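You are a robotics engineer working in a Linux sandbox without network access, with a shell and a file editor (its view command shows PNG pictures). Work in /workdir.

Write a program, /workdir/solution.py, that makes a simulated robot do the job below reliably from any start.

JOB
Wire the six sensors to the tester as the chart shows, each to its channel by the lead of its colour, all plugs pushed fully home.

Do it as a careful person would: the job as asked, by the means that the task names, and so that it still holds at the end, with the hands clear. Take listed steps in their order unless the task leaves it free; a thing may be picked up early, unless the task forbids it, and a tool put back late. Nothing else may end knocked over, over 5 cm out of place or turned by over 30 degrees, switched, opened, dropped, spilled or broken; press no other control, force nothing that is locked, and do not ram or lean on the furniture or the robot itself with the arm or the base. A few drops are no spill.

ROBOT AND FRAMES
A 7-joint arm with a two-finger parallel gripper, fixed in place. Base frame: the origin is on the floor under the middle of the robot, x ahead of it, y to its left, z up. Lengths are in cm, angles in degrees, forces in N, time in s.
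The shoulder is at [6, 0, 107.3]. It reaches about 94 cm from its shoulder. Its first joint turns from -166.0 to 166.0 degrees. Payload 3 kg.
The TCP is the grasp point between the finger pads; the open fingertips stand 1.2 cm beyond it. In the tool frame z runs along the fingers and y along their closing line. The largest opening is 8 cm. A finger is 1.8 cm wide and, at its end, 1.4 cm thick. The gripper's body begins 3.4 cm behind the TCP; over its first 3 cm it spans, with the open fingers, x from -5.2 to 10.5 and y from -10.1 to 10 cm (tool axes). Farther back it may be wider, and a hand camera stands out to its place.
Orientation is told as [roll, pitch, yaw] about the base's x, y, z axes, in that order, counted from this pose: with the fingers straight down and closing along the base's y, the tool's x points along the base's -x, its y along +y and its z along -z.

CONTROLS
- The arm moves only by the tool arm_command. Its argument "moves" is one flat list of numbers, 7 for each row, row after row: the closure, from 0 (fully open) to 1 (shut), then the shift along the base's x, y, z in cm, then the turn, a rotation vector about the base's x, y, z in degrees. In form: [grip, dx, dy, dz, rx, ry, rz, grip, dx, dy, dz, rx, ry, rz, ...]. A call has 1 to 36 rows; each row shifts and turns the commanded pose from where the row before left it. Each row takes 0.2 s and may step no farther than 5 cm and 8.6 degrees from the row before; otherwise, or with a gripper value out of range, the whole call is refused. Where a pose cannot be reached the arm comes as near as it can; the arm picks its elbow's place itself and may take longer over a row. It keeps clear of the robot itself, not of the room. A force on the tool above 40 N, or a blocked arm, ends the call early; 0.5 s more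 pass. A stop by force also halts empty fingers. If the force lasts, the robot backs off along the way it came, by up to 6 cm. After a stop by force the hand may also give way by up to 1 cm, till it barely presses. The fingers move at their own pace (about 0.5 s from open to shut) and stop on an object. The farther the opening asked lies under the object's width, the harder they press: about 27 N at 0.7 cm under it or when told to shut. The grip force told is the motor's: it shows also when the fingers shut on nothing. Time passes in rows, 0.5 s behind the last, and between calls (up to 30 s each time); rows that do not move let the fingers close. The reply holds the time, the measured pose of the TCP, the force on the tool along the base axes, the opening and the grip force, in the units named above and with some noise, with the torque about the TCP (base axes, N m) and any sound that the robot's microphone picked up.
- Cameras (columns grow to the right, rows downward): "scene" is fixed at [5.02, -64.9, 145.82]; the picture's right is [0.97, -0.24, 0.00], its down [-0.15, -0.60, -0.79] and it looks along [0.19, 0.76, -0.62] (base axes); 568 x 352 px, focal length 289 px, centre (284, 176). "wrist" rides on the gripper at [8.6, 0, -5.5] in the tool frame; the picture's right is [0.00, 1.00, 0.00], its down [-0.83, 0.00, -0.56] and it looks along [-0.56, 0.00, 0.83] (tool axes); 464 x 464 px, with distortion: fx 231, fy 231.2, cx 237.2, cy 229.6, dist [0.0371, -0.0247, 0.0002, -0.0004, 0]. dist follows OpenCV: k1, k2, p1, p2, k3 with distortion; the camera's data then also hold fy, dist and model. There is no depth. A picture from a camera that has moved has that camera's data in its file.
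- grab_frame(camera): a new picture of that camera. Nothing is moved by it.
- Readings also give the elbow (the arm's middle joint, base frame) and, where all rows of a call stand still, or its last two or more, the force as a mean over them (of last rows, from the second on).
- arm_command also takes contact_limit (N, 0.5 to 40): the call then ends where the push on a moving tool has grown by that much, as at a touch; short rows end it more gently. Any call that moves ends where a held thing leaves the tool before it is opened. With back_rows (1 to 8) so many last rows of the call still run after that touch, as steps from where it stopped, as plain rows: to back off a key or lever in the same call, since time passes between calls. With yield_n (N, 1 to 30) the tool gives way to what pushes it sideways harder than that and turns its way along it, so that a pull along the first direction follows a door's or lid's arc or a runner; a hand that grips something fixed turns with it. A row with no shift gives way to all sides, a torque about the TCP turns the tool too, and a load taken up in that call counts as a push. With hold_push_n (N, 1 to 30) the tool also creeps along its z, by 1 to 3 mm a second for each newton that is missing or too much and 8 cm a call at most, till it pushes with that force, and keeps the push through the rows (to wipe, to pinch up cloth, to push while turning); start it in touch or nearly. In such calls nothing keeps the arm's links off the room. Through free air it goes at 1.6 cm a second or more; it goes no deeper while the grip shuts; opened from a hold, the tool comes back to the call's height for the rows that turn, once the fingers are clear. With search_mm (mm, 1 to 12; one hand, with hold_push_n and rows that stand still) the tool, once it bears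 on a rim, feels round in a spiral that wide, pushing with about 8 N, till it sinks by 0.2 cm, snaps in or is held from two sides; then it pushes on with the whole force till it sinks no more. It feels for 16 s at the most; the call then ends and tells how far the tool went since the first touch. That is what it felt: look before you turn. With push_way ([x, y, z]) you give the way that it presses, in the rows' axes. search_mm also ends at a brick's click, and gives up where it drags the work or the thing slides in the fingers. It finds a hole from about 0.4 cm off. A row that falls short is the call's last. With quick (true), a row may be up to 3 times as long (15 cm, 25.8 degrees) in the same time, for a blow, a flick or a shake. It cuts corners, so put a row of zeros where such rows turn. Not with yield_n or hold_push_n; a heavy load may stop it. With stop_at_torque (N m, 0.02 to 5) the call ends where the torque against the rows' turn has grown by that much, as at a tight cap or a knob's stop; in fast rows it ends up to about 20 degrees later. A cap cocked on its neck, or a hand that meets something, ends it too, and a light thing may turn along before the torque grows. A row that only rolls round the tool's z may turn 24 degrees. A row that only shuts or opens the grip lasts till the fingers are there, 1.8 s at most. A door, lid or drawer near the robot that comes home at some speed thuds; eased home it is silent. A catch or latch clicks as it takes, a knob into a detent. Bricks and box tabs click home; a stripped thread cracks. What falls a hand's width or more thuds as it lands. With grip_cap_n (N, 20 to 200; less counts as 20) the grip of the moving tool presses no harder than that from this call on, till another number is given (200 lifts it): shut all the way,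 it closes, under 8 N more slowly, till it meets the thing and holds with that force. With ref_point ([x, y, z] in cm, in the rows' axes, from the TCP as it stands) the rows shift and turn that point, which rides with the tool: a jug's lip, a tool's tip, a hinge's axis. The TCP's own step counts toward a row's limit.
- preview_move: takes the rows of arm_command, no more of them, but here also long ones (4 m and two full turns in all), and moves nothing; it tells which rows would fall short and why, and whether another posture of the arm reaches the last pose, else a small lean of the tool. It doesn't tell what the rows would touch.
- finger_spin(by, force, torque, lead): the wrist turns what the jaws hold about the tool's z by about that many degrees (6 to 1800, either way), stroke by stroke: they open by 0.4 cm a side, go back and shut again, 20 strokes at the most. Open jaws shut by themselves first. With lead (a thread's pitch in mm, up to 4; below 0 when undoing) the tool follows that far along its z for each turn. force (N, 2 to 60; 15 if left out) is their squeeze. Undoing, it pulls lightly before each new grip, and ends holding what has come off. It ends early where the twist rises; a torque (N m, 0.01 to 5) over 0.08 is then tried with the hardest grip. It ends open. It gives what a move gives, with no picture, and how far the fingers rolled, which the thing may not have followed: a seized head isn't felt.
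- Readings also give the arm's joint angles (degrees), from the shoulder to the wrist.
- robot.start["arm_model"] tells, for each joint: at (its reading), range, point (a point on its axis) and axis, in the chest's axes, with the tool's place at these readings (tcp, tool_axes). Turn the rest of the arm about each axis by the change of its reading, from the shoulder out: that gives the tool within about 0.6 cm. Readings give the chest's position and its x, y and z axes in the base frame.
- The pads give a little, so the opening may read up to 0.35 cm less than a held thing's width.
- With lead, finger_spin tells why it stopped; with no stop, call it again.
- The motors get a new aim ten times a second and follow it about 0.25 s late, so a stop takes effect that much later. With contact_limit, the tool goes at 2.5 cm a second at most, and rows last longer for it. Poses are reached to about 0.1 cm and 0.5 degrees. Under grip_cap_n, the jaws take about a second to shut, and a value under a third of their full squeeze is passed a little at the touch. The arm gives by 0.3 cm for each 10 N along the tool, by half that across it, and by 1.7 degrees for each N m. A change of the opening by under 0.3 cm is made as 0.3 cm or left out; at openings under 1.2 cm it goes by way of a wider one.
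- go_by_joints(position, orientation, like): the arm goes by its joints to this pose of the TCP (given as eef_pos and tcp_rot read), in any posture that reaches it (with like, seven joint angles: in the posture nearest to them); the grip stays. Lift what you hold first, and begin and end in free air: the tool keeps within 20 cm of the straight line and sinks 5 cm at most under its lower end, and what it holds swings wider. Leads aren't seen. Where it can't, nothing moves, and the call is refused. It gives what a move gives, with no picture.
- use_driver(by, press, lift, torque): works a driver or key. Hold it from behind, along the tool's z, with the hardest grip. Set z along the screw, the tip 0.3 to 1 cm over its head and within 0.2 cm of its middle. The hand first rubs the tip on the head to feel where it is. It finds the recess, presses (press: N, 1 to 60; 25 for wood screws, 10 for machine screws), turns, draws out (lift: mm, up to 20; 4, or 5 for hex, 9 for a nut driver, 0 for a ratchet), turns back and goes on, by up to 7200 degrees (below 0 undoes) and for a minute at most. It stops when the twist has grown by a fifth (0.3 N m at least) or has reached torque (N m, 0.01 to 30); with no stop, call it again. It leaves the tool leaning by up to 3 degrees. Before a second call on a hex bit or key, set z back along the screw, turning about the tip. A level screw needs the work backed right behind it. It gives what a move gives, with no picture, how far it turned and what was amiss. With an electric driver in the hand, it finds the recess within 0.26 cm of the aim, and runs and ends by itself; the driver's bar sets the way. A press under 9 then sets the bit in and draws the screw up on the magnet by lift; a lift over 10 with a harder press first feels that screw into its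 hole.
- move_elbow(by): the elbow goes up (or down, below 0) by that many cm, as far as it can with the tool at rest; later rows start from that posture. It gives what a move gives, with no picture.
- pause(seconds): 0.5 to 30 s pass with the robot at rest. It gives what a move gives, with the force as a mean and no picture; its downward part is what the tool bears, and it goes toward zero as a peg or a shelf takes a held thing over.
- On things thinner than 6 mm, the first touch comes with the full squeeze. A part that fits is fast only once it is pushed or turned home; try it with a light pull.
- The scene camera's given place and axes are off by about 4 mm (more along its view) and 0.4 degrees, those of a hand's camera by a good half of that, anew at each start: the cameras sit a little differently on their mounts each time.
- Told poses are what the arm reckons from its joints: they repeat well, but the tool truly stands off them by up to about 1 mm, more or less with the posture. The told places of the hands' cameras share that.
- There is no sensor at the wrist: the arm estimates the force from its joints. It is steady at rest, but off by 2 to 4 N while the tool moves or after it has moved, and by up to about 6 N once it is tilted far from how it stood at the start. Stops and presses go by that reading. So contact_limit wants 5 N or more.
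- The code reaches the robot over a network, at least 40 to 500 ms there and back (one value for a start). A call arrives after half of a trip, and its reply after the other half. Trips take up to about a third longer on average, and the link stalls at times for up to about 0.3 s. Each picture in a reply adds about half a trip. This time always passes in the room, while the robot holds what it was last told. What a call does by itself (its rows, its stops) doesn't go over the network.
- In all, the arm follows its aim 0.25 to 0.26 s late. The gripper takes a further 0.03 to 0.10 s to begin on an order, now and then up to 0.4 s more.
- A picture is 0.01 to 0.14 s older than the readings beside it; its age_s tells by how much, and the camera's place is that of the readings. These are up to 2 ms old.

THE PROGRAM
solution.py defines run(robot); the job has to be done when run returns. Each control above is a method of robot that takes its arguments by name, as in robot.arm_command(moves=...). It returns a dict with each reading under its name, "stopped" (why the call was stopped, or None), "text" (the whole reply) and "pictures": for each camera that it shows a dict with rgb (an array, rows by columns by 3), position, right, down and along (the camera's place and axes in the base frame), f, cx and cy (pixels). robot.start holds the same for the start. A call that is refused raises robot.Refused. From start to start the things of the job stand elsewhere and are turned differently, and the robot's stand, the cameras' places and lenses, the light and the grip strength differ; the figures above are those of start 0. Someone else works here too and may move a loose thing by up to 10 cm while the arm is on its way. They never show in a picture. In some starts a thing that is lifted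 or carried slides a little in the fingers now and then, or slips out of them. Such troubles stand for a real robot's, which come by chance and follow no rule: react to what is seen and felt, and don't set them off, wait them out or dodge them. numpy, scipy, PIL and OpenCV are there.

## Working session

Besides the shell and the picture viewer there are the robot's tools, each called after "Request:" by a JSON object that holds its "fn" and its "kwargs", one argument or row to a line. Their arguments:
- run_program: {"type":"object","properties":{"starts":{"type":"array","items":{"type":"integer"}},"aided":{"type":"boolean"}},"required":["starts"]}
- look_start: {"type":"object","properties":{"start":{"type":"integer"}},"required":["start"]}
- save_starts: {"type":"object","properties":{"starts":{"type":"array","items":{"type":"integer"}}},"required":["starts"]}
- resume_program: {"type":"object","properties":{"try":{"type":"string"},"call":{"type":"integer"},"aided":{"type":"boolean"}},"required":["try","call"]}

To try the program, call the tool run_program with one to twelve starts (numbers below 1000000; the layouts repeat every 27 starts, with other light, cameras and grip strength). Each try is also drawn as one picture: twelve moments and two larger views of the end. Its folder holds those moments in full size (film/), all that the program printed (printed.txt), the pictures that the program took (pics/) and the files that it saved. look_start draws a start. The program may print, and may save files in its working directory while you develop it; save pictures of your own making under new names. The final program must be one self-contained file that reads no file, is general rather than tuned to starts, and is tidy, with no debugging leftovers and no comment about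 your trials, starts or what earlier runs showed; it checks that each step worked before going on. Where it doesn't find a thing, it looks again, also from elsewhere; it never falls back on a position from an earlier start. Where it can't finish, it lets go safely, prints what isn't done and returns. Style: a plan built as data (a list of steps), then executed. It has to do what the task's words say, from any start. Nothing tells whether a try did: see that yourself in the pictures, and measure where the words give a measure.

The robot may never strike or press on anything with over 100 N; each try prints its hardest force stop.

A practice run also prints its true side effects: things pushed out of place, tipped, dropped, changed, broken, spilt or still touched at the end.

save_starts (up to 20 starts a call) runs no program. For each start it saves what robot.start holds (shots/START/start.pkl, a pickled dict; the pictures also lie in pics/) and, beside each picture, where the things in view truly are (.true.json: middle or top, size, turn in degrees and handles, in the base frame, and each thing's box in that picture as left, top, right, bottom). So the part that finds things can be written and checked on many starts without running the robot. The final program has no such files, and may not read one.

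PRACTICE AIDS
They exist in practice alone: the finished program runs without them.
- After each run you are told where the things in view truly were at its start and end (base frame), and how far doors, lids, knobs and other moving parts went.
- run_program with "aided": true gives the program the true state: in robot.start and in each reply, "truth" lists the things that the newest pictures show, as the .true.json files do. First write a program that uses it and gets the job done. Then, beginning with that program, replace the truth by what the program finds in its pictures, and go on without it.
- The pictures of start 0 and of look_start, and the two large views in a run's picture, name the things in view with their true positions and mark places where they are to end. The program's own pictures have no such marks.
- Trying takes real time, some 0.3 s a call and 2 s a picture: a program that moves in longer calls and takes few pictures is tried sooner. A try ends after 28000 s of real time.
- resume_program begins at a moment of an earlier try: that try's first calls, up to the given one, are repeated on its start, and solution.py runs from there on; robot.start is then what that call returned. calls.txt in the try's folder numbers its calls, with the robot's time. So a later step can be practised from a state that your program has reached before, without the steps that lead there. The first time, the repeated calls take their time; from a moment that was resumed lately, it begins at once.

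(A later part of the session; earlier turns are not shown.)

Request:
{"fn": "run_program", "kwargs": {
  "starts": [27,29,31,32,34,35],
  "aided": true
}}

```text
start 27: the program ran to its end; ended at 823 s after 296 calls; force stops 0; side effects: none; picture: runs/013_start27/film.png
truly, at the start (base frame, cm): yellow lead middle [58.3, 37.2, 74.3]; yellow plug middle [70.1, 39.4, 74.7], turned -89.0 degrees; yellow plug middle [70.2, 32.4, 74.7], turned -89.0 degrees; blue lead middle [58.9, 52.9, 74.3]; blue plug middle [68.5, 60.7, 74.7], turned -67.0 degrees; blue plug middle [71.3, 54.2, 74.7], turned -67.0 degrees; red lead middle [52.3, 20.0, 74.3]; red plug middle [64.5, 17.1, 74.7], turned -119.0 degrees; red plug middle [61.0, 11.0, 74.7], turned -119.0 degrees; purple lead middle [50.4, 31.1, 74.3]; purple plug middle [62.9, 32.0, 74.7], turned -102.0 degrees; purple plug middle [61.3, 25.2, 74.7], turned -102.0 degrees; white lead middle [58.1, -20.4, 74.3]; white plug middle [67.4, -12.1, 74.7], turned -64.0 degrees; white plug middle [70.4, -18.4, 74.7], turned -64.0 degrees; orange lead middle [43.0, 5.0, 74.2]
truly, at the end (base frame, cm): yellow lead middle [62.9, 40.2, 76.0]; yellow plug middle [73.0, 29.0, 78.2], turned -90.0 degrees; yellow plug middle [73.0, 51.1, 78.2], turned 90.0 degrees; blue lead middle [62.9, 32.6, 77.4]; blue plug middle [73.0, 20.2, 78.2], turned -90.0 degrees; blue plug middle [73.0, 44.5, 78.2], turned 90.0 degrees; red lead middle [63.0, 27.4, 76.1]; red plug middle [73.0, 15.8, 78.2], turned -90.0 degrees; red plug middle [73.0, 37.9, 78.2], turned 90.0 degrees; purple lead middle [63.4, 11.1, 75.9]; purple plug middle [73.0, 24.6, 78.2], turned -90.0 degrees; purple plug middle [73.0,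 -1.9, 78.2], turned -91.0 degrees; white lead middle [61.9, -0.5, 75.5]; white plug middle [73.0, 7.0, 78.2], turned -90.0 degrees; white plug middle [73.0, -8.5, 78.2], turned -90.0 degrees; orange lead middle [63.4, -1.5, 75.9]

start 29: the program ran to its end; ended at 791 s after 274 calls; force stops 0; side effects: none; picture: runs/013_start29/film.png
truly, at the start (base frame, cm): yellow lead middle [47.5, 44.9, 74.3]; yellow plug middle [60.5, 45.8, 74.7], turned -103.0 degrees; yellow plug middle [57.8, 39.1, 74.7], turned -95.0 degrees; blue lead middle [47.0, 48.4, 74.6]; blue plug middle [53.9, 57.9, 74.7], turned -58.0 degrees; blue plug middle [59.1, 53.2, 74.7], turned -57.0 degrees; red lead middle [51.8, 7.3, 74.3]; red plug middle [63.0, 11.5, 74.7], turned -79.0 degrees; red plug middle [64.3, 4.6, 74.7], turned -79.0 degrees; purple lead middle [46.8, 28.9, 74.3]; purple plug middle [58.5, 24.5, 74.7], turned -127.0 degrees; purple plug middle [54.3, 18.9, 74.7], turned -127.0 degrees; white lead middle [59.3, -30.9, 74.3]; white plug middle [66.5, -20.8, 74.7], turned -52.0 degrees; white plug middle [70.8, -26.3, 74.7], turned -52.0 degrees; orange lead middle [40.5, 1.6, 74.3]
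truly, at the end (base frame, cm): yellow lead middle [57.7, 39.7, 75.6]; yellow plug middle [68.0, 51.1, 78.2], turned -90.0 degrees; yellow plug middle [68.0, 29.0, 78.2], turned -91.0 degrees; blue lead middle [57.9, 32.6, 76.5]; blue plug middle [68.0, 20.2, 78.2], turned -90.0 degrees; blue plug middle [68.0, 44.5, 78.1], turned 90.0 degrees; red lead middle [57.7, 27.6, 75.6]; red plug middle [67.9, 37.9, 78.2], turned -89.0 degrees; red plug middle [68.0, 15.8, 78.2], turned -91.0 degrees; purple lead middle [58.4, 11.1, 75.9]; purple plug middle [68.0, 24.6, 78.2], turned -90.0 degrees; purple plug middle [68.0, -1.9, 78.2], turned -91.0 degrees; white lead middle [57.0, -1.3, 76.1]; white plug middle [68.0, -8.5, 78.2], turned 90.0 degrees; white plug middle [68.0, 7.0, 78.2], turned -90.0 degrees; orange lead middle [58.5, -1.6, 75.7]

start 31: the program ran to its end; ended at 898 s after 330 calls; force stops 0; side effects: none; picture: runs/013_start31/film.png
truly, at the start (base frame, cm): yellow lead middle [15.8, 46.5, 74.4]; blue lead middle [12.9, 63.4, 74.3]; red lead middle [43.0, 30.3, 74.3]; purple lead middle [23.4, 50.1, 74.3]; white lead middle [53.4, 8.7, 74.3]; white plug middle [56.6, 20.8, 74.7], turned -31.0 degrees; white plug middle [62.5, 17.2, 74.7], turned -31.0 degrees; orange lead middle [45.3, 16.5, 74.3]; orange plug middle [48.1, 28.7, 74.7], turned -28.0 degrees; orange plug middle [54.2, 25.3, 74.7], turned -29.0 degrees
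truly, at the end (base frame, cm): yellow lead middle [23.3, 58.3, 75.8]; yellow plug middle [22.5, 73.6, 78.3], turned -45.0 degrees; yellow plug middle [38.1, 58.0, 78.2], turned -46.0 degrees; blue lead middle [28.5, 53.4, 76.4]; blue plug middle [44.4, 51.7, 78.2], turned -45.0 degrees; blue plug middle [27.2, 68.9, 78.2], turned 135.0 degrees; red lead middle [32.1, 49.3, 75.8]; red plug middle [31.9, 64.2, 78.2], turned -45.0 degrees; red plug middle [47.5, 48.6, 78.2], turned -45.0 degrees; purple lead middle [43.4, 39.0, 75.9]; purple plug middle [41.3, 54.7, 78.2], turned -43.0 degrees; purple plug middle [59.9, 36.1, 78.2], turned -48.0 degrees; white lead middle [51.9, 28.7, 76.1]; white plug middle [64.7, 31.4, 78.2], turned 135.0 degrees; white plug middle [53.7, 42.4, 78.1], turned -45.0 degrees; orange lead middle [53.5, 29.2, 75.8]

start 32: the program ran to its end; ended at 781 s after 274 calls; force stops 0; side effects: none; picture: runs/013_start32/film.png
truly, at the start (base frame, cm): yellow lead middle [2.9, 53.9, 74.3]; yellow plug middle [13.2, 60.9, 74.7], turned -72.0 degrees; yellow plug middle [15.3, 54.2, 74.7], turned -72.0 degrees; blue lead middle [-1.5, 69.9, 74.3]; blue plug middle [2.0, 81.9, 74.7], turned -32.0 degrees; blue plug middle [7.9, 78.1, 74.7], turned -32.0 degrees; red lead middle [27.9, 30.4, 74.4]; red plug middle [32.0, 42.2, 74.7], turned -37.0 degrees; red plug middle [37.7, 38.0, 74.7], turned -36.0 degrees; purple lead middle [21.6, 45.2, 74.3]; purple plug middle [25.3, 57.1, 74.7], turned -34.0 degrees; purple plug middle [31.1, 53.2, 74.7], turned -34.0 degrees; white lead middle [62.0, 14.1, 74.3]; white plug middle [59.8, 26.3, 74.7], turned -6.0 degrees; white plug middle [66.7, 25.6, 74.7],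 turned -6.0 degrees; orange lead middle [33.9, 34.6, 74.3]
truly, at the end (base frame, cm): yellow lead middle [12.7, 61.8, 75.7]; yellow plug middle [11.9, 77.1, 78.2], turned -45.0 degrees; yellow plug middle [27.5, 61.5, 78.2], turned -46.0 degrees; blue lead middle [18.0, 57.0, 76.5]; blue plug middle [33.8, 55.3, 78.2], turned -45.0 degrees; blue plug middle [16.6, 72.5, 78.2], turned 135.0 degrees; red lead middle [21.5, 52.9, 76.1]; red plug middle [36.9, 52.2, 78.2], turned -45.0 degrees; red plug middle [21.3, 67.8, 78.2], turned 135.0 degrees; purple lead middle [33.5, 42.1, 75.9]; purple plug middle [30.7, 58.4, 78.2], turned -45.0 degrees; purple plug middle [49.4, 39.7, 78.2], turned -45.0 degrees; white lead middle [41.3, 32.2, 76.2]; white plug middle [54.1, 35.0, 78.2], turned 135.0 degrees; white plug middle [43.1, 45.9, 78.2], turned -45.0 degrees; orange lead middle [42.7, 32.9, 76.1]

start 34: the program ran to its end; ended at 830 s after 296 calls; force stops 0; side effects: none; picture: runs/013_start34/film.png
truly, at the start (base frame, cm): yellow lead middle [7.7, 54.3, 74.4]; yellow plug middle [18.5, 60.5, 74.7], turned -74.0 degrees; yellow plug middle [20.2, 53.9, 74.7], turned -73.0 degrees; blue lead middle [3.3, 54.9, 74.4]; blue plug middle [2.6, 67.2, 74.7], turned -13.0 degrees; blue plug middle [9.4, 65.9, 74.7], turned -15.0 degrees; red lead middle [32.8, 29.9, 74.4]; red plug middle [37.4, 41.5, 74.7], turned -37.0 degrees; red plug middle [42.9, 37.2, 74.7], turned -39.0 degrees; purple lead middle [23.8, 50.9, 74.3]; purple plug middle [28.3, 62.9, 74.7], turned -43.0 degrees; purple plug middle [33.4, 58.1, 74.7], turned -43.0 degrees; white lead middle [51.8, 5.7, 74.3]; white plug middle [51.6, 18.1, 74.7], turned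 -16.0 degrees; white plug middle [58.3, 16.2, 74.7], turned -16.0 degrees; orange lead middle [41.3, 28.0, 74.3]
truly, at the end (base frame, cm): yellow lead middle [19.6, 61.9, 75.6]; yellow plug middle [19.0, 77.1, 78.2], turned -45.0 degrees; yellow plug middle [34.6, 61.5, 78.2], turned -46.0 degrees; blue lead middle [25.4, 56.5, 76.0]; blue plug middle [23.7, 72.5, 78.2], turned -45.0 degrees; blue plug middle [40.8, 55.3, 78.2], turned -45.0 degrees; red lead middle [28.6, 52.8, 75.8]; red plug middle [28.3, 67.8, 78.2], turned -45.0 degrees; red plug middle [44.0, 52.2, 78.2], turned -45.0 degrees; purple lead middle [40.7, 42.0, 75.9]; purple plug middle [37.7, 58.4, 78.2], turned -45.0 degrees; purple plug middle [56.5, 39.7, 78.2], turned -46.0 degrees; white lead middle [47.6, 32.7, 75.7]; white plug middle [50.2, 45.9, 78.2], turned -45.0 degrees; white plug middle [61.1, 35.0, 78.2], turned -45.0 degrees; orange lead middle [50.0, 33.2, 75.9]

start 35: the program ran to its end; ended at 814 s after 301 calls; force stops 0; side effects: none; picture: runs/013_start35/film.png
truly, at the start (base frame, cm): yellow lead middle [25.7, 46.8, 74.3]; yellow plug middle [24.1, 59.1, 74.7], turned -9.0 degrees; yellow plug middle [31.0, 58.0, 74.7], turned -9.0 degrees; blue lead middle [5.0, 71.0, 74.3]; red lead middle [41.1, 35.5, 74.4]; red plug middle [45.1, 47.8, 74.7], turned -46.0 degrees; red plug middle [49.9, 42.8, 74.7], turned -46.0 degrees; purple lead middle [34.1, 30.7, 74.3]; purple plug middle [39.7, 41.8, 74.7], turned -43.0 degrees; purple plug middle [44.8, 37.1, 74.7], turned -43.0 degrees; white lead middle [49.9, 10.1, 74.3]; white plug middle [60.2, 17.1, 74.7], turned -72.0 degrees; white plug middle [62.3, 10.5, 74.7], turned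 -72.0 degrees; orange lead middle [50.2, 24.4, 74.3]; orange plug middle [59.2, 32.9, 74.7], turned -63.0 degrees; orange plug middle [62.4, 26.7, 74.7], turned -63.0 degrees
truly, at the end (base frame, cm): yellow lead middle [23.3, 58.3, 75.6]; yellow plug middle [22.5, 73.6, 78.2], turned -45.0 degrees; yellow plug middle [38.1, 58.0, 78.2], turned -46.0 degrees; blue lead middle [28.9, 53.0, 76.0]; blue plug middle [27.2, 68.9, 78.2], turned -45.0 degrees; blue plug middle [44.4, 51.7, 78.2], turned -45.0 degrees; red lead middle [32.6, 49.6, 75.7]; red plug middle [47.5, 48.6, 78.2], turned -45.0 degrees; red plug middle [31.9, 64.3, 78.2], turned 135.0 degrees; purple lead middle [44.1, 38.5, 75.8]; purple plug middle [41.3, 54.8, 78.2], turned -45.0 degrees; purple plug middle [60.0, 36.1, 78.2], turned -46.0 degrees; white lead middle [51.9, 28.8, 76.1]; white plug middle [64.7, 31.4, 78.2], turned 135.0 degrees; white plug middle [53.7, 42.4, 78.2], turned -45.0 degrees; orange lead middle [53.5, 29.2, 75.8]
```

```bash
cd /workdir; dev/sm 013; dev/js 013
```

```text
013_start27 ['296', '822.4']  ybrypbrowpw- x -1.41..-1.41 
  73 -> TRU; 
  111 -> TRU; 
  151 -> TRU; 
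  191 -> TRU; 
  191 PURPLE; 195 G(P(-13.2,7.1 y-12) -0.1 c3.2 y-2 l20); 199 * take T(-13.3,7.2,1.8 y-2 l20) F[-0.1,-0.8,7.5] gap 2.81 g0 touch; 
  232 -> TRU; 
  232 BLUE; gj; 238 G(P(-6.0,42.5 y28) -7.2 c5.9 y25 l5); 243 * take T(-12.7,39.9,1.4 y25 l5) F[-0.7,0.2,1.7] gap 0.25 g44; 243 free_place P(-12.0,38.5 y14); 
  287 -> TRU; 
013_start29 ['274', '791.1']  ybrypbrowpw- x -1.60..-1.48 
  67 -> TRU; 
  107 -> TRU; 
  107 ORANGE; 122 hold[0.08, -0.04, -7.75, 0.92]; gj; 
  147 -> TRU; 
  185 -> TRU; 
  185 PURPLE; gj; 202 hold[0.08, -0.09, -11.12, 0.93]; gj; 
  227 -> TRU; 
  265 -> TRU; 
013_start31 ['330', '897.9']  ybrypbrowpwo x -1.53..-1.43 
  75 -> TRU; 
  75 WHITE; 90 hold[-0.07, -0.08, -4.05, 0.81]; 93 push(8) -> False; 93 withdraw(8); 98 * insert T(-2.1,-10.9,5.1 y-2 l14 r1) F[-7.4,1.0,2.1] gap 1.33 g26  [0.33, 0.51, 0.08]; gj; 
  122 -> TRU; 
  160 -> TRU; 
  198 -> TRU; 
  198 RED; 206 * hoist T(-4.3,-2.5,15.7 y7 l35) F[-0.7,3.0,0.1] gap 0.00 g20 thud SLIP; 206 hoist() -> False; 215 * take T(-5.7,-8.4,4.6 y-1 l20) F[-0.7,1.0,3.9] gap 2.81 g0 touch; 216 * take T(-5.7,-8.4,4.7 y-1 l20) F[-4.9,0.3,3.4] gap 2.81 g0 touch; 219 take -> False G(P(-5.5,-8.2 y29) -0.4 c2.0 y-1 l20); 223 G(P(-5.5,-8.2 y28) -0.8 c5.6 y8 l20); 226 * take T(-6.1,-8.6,4.6 y8 l21) F[-2.2,1.3,3.9] gap 2.81 g0 touch; 227 * take T(-6.2,-8.6,4.5 y8 l21) F[2.1,3.2,2.8] gap 2.81 g0 touch; 230 take -> False ; 234 G(P(-2.5,-3.3 y5) -7.3 c5.9 y4 l5); 239 * take T(-9.8,-3.9,1.5 y4 l5) F[0.7,-0.0,2.0] gap 0.32 g26; 239 free_place P(-24.0,-3.3 y3); 240 * lay_down T(-16.7,-3.6,7.1 y2 l6) F[4.1,0.7,-2.0] gap 0.32 g26 touch; 240 sink(); 
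  281 -> TRU; 
  321 -> TRU; 
013_start32 ['274', '780.8']  ybrypbr-wpw- x -1.61..-1.44 
  25 YELLOW; gj; gj; 67 seated(yellow,0) -> 0.09; 
  67 -> TRU; 
  105 -> TRU; 
  145 -> TRU; 
  185 -> TRU; 
  227 -> TRU; 
  265 -> TRU; 
013_start34 ['296', '830.4']  ybrypbr-wpw- x -1.56..-1.46 
  73 -> TRU; 
  115 -> TRU; 
  153 -> TRU; 
  153 YELLOW; 171 push(3) -> False; 171 withdraw(3); 176 * insert T(-2.2,11.1,5.0 y-0 l19) F[-9.2,0.2,-1.1] gap 1.32 g28 [0.33, 0.46, 0.06]; gj; 186 survey([yellow]); 
  205 -> TRU; 
  205 RED; 209 G(P(-13.7,-5.0 y10) -0.1 c5.3 y-20 l20); 222 hold[-0.2, -0.13, -6.66, 0.86]; gj; 
  247 -> TRU; 
  287 -> TRU; 
013_start35 ['301', '814.5']  ybrypbrowpwo x -1.58..-1.40 
  65 -> TRU; 
  65 ORANGE; 89 G(P(-21.7,-2.8 y75) -13.1 c6.7 y96 l5); 94 * take T(-21.8,-16.4,1.4 y96 l5) F[-1.3,0.2,-0.9] gap 0.25 g42; 94 free_place P(-12.0,-16.8 y37); 100 survey([orange]); 107 G(P(-18.6,-14.1 y86) -4.1 c5.5 y85 l5); 112 * take T(-18.9,-18.2,1.5 y85 l5) F[-1.4,1.1,-0.9] gap 0.25 g42; 112 free_place P(-14.0,-20.1 y43); 
  132 -> TRU; 
  172 -> TRU; 
  214 -> TRU; 
  254 -> TRU; 
  292 -> TRU; 
013_start27 min [-35, -47, -53, 42, -43, -18, -68] max [58, 75, 53, 151, 29, 89, 93] F>8: 2
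013_start29 min [-60, -40, -66, 45, -58, -18, -103] max [83, 65, 59, 153, 40, 89, 114] F>8: 0
013_start31 min [-26, -40, -52, 49, -39, -11, -131] max [106, 64, 43, 153, 62, 85, 113] F>8: 1
013_start32 min [-67, -49, -75, 60, -56, -17, -79] max [134, 69, 142, 156, 54, 86, 118] F>8: 0
013_start34 min [-73, -54, -123, 38, -54, -9, -103] max [143, 62, 142, 154, 77, 92, 113] F>8: 1
013_start35 min [2, -40, -54, 47, -35, -10, -121] max [109, 65, 46, 151, 41, 84, 91] F>8: 1
```

View /workdir/runs/013_start31/film.png

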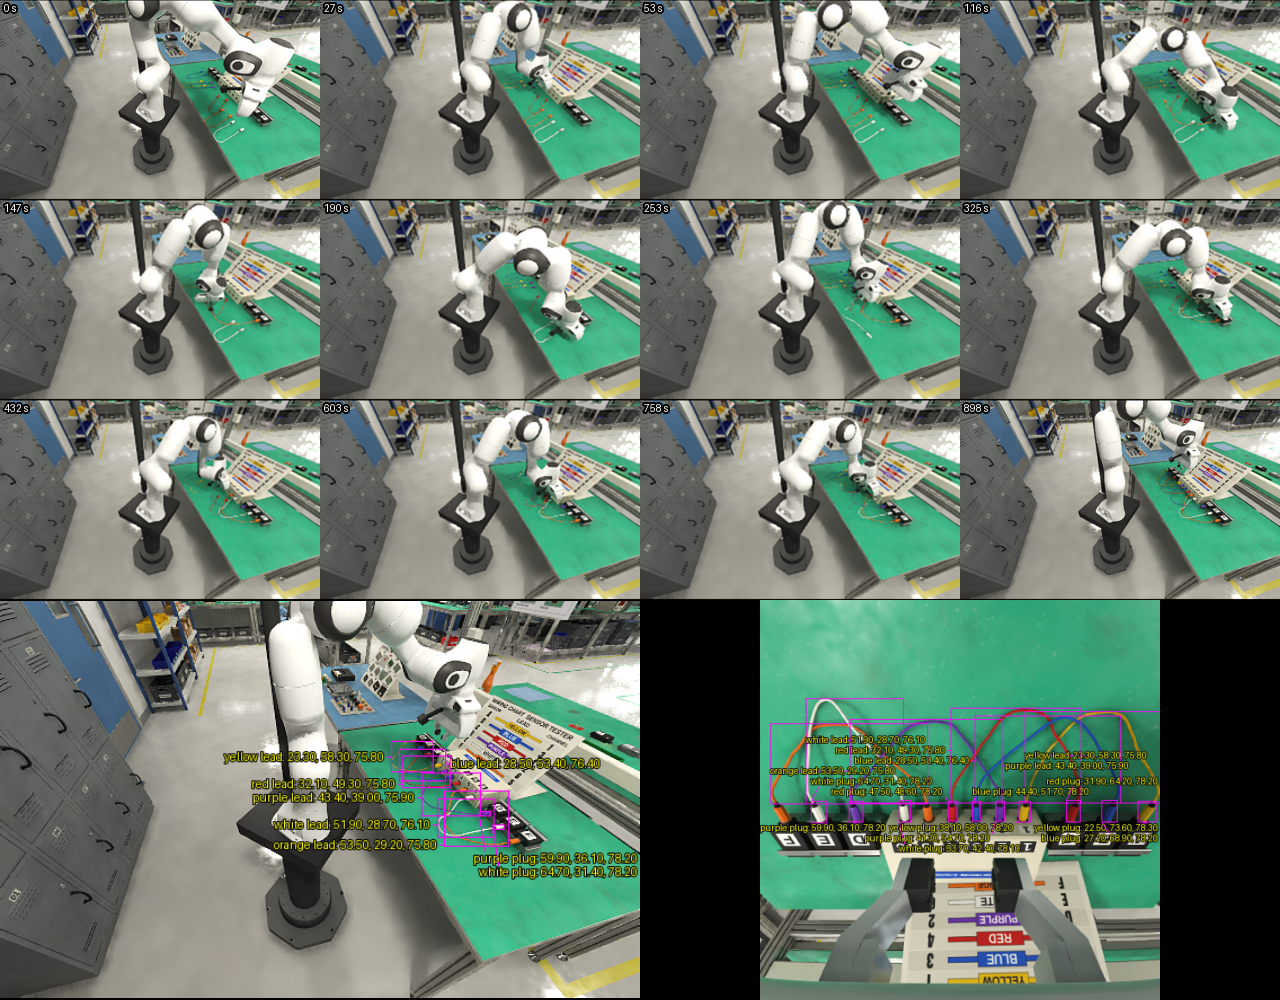

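```bash
cd /workdir && sed -i "s/if t.startswith('connect'): col/if t.startswith('connect ->'):\n            if 'False' in t: out.append('CONNECT FAILED')\n            continue\n        if t.startswith('connect'): col/; s/if t.startswith('inspect'): out/if t.startswith('inspect ->'):\n            if 'False' in t: out.append('DOUBT')\n            continue\n        if t.startswith('inspect'): out/" dev/sm; for r in 32 34; do awk '{n=$1} n<=30' runs/013_start$r/j.txt | sed 's/ d\[.*//; s/arm_c //; s/, /,/g'; done; python3 - <<'E'
import re
for r in (32,34,29,31):
  for l in open(f'/workdir/runs/013_start{r}/j.txt'):
    j=[int(x) for x in re.search(r'\[([-\d, ]+)\] d',l)[1].split(',')]
    if int(l.split()[0])>30 and (abs(j[2])>55 or abs(j[4])>55): print(r,l.split(' d[')[0])
E
rm -f v/a.png; dev/sv 013_start31 198-238 0.8
```

```text
1 - T(36.40,22.78,112.25 y37 l12 r0) [48,-40,-10,151,-8,57,7]
3 - T(-16.06,-0.01,28.09 y-0 l15 r-0) [58,-15,9,147,-6,34,27]
5 - T(-11.90,-4.03,14.99 y30 l0 r0) [57,9,4,138,-1,34,-15]
7 - T(-8.99,-23.03,11.02 y0 l20 r0) [32,16,9,146,17,-2,-22]
9 - T(-9.01,0.06,11.05 y-0 l20 r-0) [97,21,-28,141,17,3,10]
11 - T(-11.98,4.03,14.94 y-30 l0 r0) [110,16,-40,132,17,36,41]
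13 - T(-10.03,23.00,10.99 y-0 l20 r0) [118,35,-32,118,11,18,38]
15 - T(-3.95,-0.10,32.98 y0 l30 r-0) [130,-7,-67,131,-35,27,44]
17 - T(-0.04,0.06,38.03 y-0 l22 r0) [134,6,-74,116,-1,42,18]
19 survey T(-0.05,0.05,38.03 y-0 l22 r0) [134,6,-74,116,-1,42,18]
20 survey T(-15.02,27.06,23.96 y-0 l-5 r-0) [130,30,-48,101,28,65,27]
22 survey T(-11.96,0.02,24.05 y0 l-10 r0) [125,11,-63,124,15,62,8]
24 survey T(-12.01,-27.00,23.92 y0 l-10 r-0) [108,8,-75,128,6,59,-16]
26 connect T(-14.94,-26.45,23.93 y-0 l-10 r-0) [109,-10,-74,134,-13,60,-1]
27 connect go_by T(-7.25,-27.96,26.01 y-11 l0 r-0) [37,3,-3,125,0,51,0]
28 connect T(-9.22,13.16,12.01 y-0 l-5 r0) [60,27,16,114,-7,44,35]
30 take T(-15.79,14.79,8.61 y-29 l20 r-0) [88,23,-6,130,-41,25,103]
1 - T(43.59,5.45,112.28 y8 l12 r0) [16,-40,-7,150,-6,57,5]
3 - T(51.53,6.63,112.28 y8 l12 r0) [17,-24,-8,139,-4,53,4]
5 - T(39.89,-17.07,112.32 y-27 l12 r-0) [-6,-42,-18,150,-16,59,13]
7 - T(47.08,-20.73,112.28 y-27 l12 r0) [-2,-26,-22,139,-12,54,10]
9 - T(33.67,26.10,112.30 y43 l12 r0) [38,-40,4,151,4,57,-3]
11 - T(-15.95,0.05,27.98 y0 l15 r0) [39,-10,20,141,0,34,15]
13 - T(-11.98,-4.05,15.02 y30 l0 r-0) [37,14,17,130,-7,37,-16]
15 - T(-9.01,-23.00,10.98 y-0 l20 r-0) [22,21,11,136,2,4,-15]
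17 - T(-8.99,-0.01,11.03 y0 l20 r0) [69,21,-12,135,-5,5,19]
19 - T(-12.03,4.02,15.00 y-30 l0 r0) [78,16,-16,126,7,38,43]
21 - T(-9.97,22.96,10.93 y-0 l20 r0) [92,32,-15,116,-13,18,48]
23 - T(-3.99,0.05,33.01 y-0 l30 r0) [76,3,-20,126,-12,22,22]
25 - T(-0.03,-0.01,37.98 y0 l22 r0) [74,8,-19,108,-2,42,12]
27 survey T(-0.03,-0.01,37.98 y0 l22 r0) [74,8,-19,108,-2,42,12]
28 survey T(-15.06,26.99,24.08 y-0 l-5 r-0) [92,23,-10,100,8,62,33]
30 survey T(-12.00,0.05,23.93 y0 l-10 r0) [74,11,-17,117,6,62,8]
32 35 hoist arm_c T(-7.95,14.80,50.10 y36 l35 r-0) [-34, 22, 118, 115, -28, 42, 14]
32 36 connect arm_c T(-17.98,7.39,49.03 y-0 l-0 r0) [-45, 22, 131, 109, -16, 86, 44]
32 38 connect arm_c T(-21.63,34.34,48.96 y53 l20 r0) [-25, -6, 120, 98, 6, 60, -4]
32 39 connect arm_c T(-21.62,34.34,48.96 y53 l20 r0) [-25, -6, 120, 98, 6, 60, -4]
32 40 connect arm_c T(-20.39,29.65,38.00 y53 l20 r0) [-27, 0, 121, 117, 3, 43, -5]
32 41 connect arm_c T(-16.07,11.10,9.05 y0 l-8 r0) [-55, -33, 132, 125, 41, 47, 3]
32 43 insert arm_c T(-3.73,10.96,5.12 y0 l19 r-0) [-65, -48, 142, 115, 54, 17, -6]
32 44 push arm_c T(-2.04,10.92,5.00 y-0 l19 r-0) [-67, -49, 142, 112, 52, 18, -5]
32 45 push arm_c T(-2.04,10.92,5.00 y-0 l19 r0) [-67, -49, 142, 112, 53, 18, -5]
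32 46 insert arm_c T(-2.04,10.92,5.00 y-0 l19 r0) [-67, -49, 142, 112, 53, 18, -5]
32 47 insert arm_c T(-2.04,11.12,8.15 y-0 l20 r-0) [-64, -46, 138, 114, 50, 20, -3]
32 48 is_home arm_c T(-4.71,9.70,22.03 y-0 l20 r-0) [-44, -32, 115, 123, 36, 30, 5]
32 172 take arm_c T(-22.52,5.01,8.56 y92 l20 r-0) [7, 24, 58, 154, -7, 8, -69]
32 203 insert arm_c T(-3.65,-2.20,5.14 y0 l21 r-0) [54, 32, 0, 125, -56, 4, 64]
34 60 take arm_c T(-25.69,-20.72,8.52 y-99 l20 r-0) [116, 30, -67, 154, 24, 20, 82]
34 83 hoist arm_c T(-7.94,-31.90,49.92 y-23 l35 r-0) [140, 22, -121, 118, 27, 40, -13]
34 84 connect arm_c T(-18.00,-15.92,49.06 y-0 l-0 r0) [143, 37, -123, 110, 30, 92, -30]
34 86 connect arm_c T(-18.24,-43.08,48.91 y-33 l20 r0) [120, 28, -120, 113, 31, 64, -21]
34 87 connect arm_c T(-18.23,-43.07,48.91 y-33 l20 r0) [120, 28, -120, 113, 31, 64, -21]
34 88 connect arm_c T(-17.77,-36.68,37.99 y-33 l20 r0) [128, 33, -116, 130, 39, 50, -21]
34 89 connect arm_c T(-15.91,-11.08,8.94 y0 l-8 r0) [106, 36, -58, 130, 45, 47, -30]
34 91 insert arm_c T(-3.60,-11.01,5.03 y0 l20 r-0) [89, 46, -38, 116, 77, 20, -53]
34 92 push arm_c T(-2.00,-11.00,5.07 y0 l20 r0) [88, 47, -38, 113, 74, 21, -50]
34 93 push arm_c T(-2.00,-11.00,5.07 y0 l20 r0) [88, 47, -38, 113, 74, 21, -50]
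34 94 insert arm_c T(-2.01,-10.99,5.05 y0 l20 r-0) [88, 47, -38, 113, 75, 21, -51]
34 95 insert arm_c T(-1.96,-10.96,8.07 y0 l20 r-0) [90, 44, -41, 115, 70, 22, -47]
34 96 is_home arm_c T(-4.95,-11.03,21.98 y0 l20 r-0) [111, 27, -65, 126, 48, 29, -32]
34 161 hoist arm_c T(-8.03,16.03,49.96 y31 l35 r0) [-37, 13, 113, 112, -17, 39, 6]
34 162 connect arm_c T(-18.06,8.05,49.02 y0 l0 r-0) [-48, 17, 124, 104, -14, 85, 34]
34 164 connect arm_c T(-14.52,48.55,49.00 y50 l20 r0) [-68, -47, 137, 38, 34, 83, -8]
34 165 connect arm_c T(-14.52,48.54,48.98 y50 l20 r0) [-68, -47, 137, 38, 34, 83, -8]
34 166 connect arm_c T(-13.85,42.30,37.96 y50 l20 r-0) [-53, -32, 134, 83, 30, 56, -19]
34 167 connect arm_c T(-16.01,10.84,8.90 y0 l-8 r0) [-62, -38, 131, 120, 43, 50, -4]
34 169 insert arm_c T(-3.53,10.99,5.11 y0 l21 r0) [-73, -51, 142, 109, 59, 18, -16]
34 170 push arm_c T(-2.69,11.02,5.09 y-0 l20 r0) [-73, -52, 141, 107, 59, 20, -15]
34 171 push arm_c T(-2.69,11.02,5.09 y-0 l20 r0) [-73, -52, 141, 107, 59, 20, -15]
34 172 withdraw arm_c T(-4.60,11.04,5.03 y-0 l20 r0) [-72, -50, 142, 111, 60, 18, -16]
34 173 withdraw arm_c T(-16.04,10.99,9.01 y-0 l-8 r0) [-61, -38, 130, 120, 44, 50, -5]
34 175 insert arm_c T(-3.53,11.01,5.01 y0 l20 r-0) [-72, -52, 141, 109, 60, 19, -16]
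34 176 insert arm_c T(-2.19,11.06,5.03 y-0 l19 r-0) [-72, -54, 139, 106, 59, 23, -14]
34 177 push arm_c T(-1.90,11.06,5.02 y0 l20 r0) [-73, -54, 140, 105, 60, 22, -15]
34 178 push arm_c T(-1.90,11.06,5.01 y0 l20 r0) [-73, -54, 140, 105, 60, 22, -15]
34 179 insert arm_c T(-1.91,11.05,5.01 y-0 l20 r0) [-73, -54, 140, 105, 60, 22, -15]
34 180 insert arm_c T(-1.87,11.06,8.20 y0 l21 r0) [-70, -51, 136, 107, 58, 23, -14]
34 181 is_home arm_c T(-4.73,9.97,22.01 y0 l21 r0) [-53, -37, 116, 117, 45, 32, -7]
34 234 take arm_c T(-24.67,-6.74,8.65 y-89 l20 r0) [120, 19, -59, 151, -6, 24, 113]
29 40 connect arm_c T(-19.08,39.96,37.94 y56 l20 r-0) [7, 33, 58, 88, -33, 56, 14]
29 43 insert arm_c T(-3.59,11.01,5.02 y-0 l20 r0) [7, 42, 17, 107, -58, 21, 72]
29 44 push arm_c T(-1.97,10.99,5.02 y-0 l20 r-0) [7, 44, 18, 104, -56, 22, 69]
29 45 push arm_c T(-1.97,10.99,5.02 y-0 l20 r-0) [7, 44, 18, 104, -56, 22, 69]
29 46 insert arm_c T(-1.98,10.99,5.02 y-0 l21 r0) [7, 44, 18, 104, -57, 22, 70]
29 172 take arm_c T(-23.22,-34.66,8.60 y-88 l20 r-0) [43, 22, -57, 153, -6, 10, 82]
29 196 connect arm_c T(-17.93,0.61,48.96 y0 l-0 r0) [-51, -28, 58, 108, 23, 89, 3]
29 208 is_home arm_c T(-4.74,-19.90,22.01 y-0 l9 r5) [-60, 21, 59, 124, -20, 38, 11]
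31 51 insert arm_c T(-3.71,-33.07,5.19 y0 l17 r-0) [52, 46, -31, 105, 62, 29, -66]
31 52 push arm_c T(-2.09,-33.14,5.21 y0 l17 r0) [52, 48, -31, 102, 60, 31, -64]
31 53 push arm_c T(-2.09,-33.14,5.21 y0 l16 r0) [52, 48, -31, 102, 60, 31, -64]
31 54 insert arm_c T(-2.05,-33.14,5.22 y0 l17 r0) [52, 48, -30, 102, 60, 30, -64]
31 55 insert arm_c T(-2.05,-33.13,8.20 y0 l17 r0) [53, 45, -32, 104, 57, 32, -62]
[198, 200, 202, 210, 212, 214, 221, 223, 225, 232, 234, 236]
```

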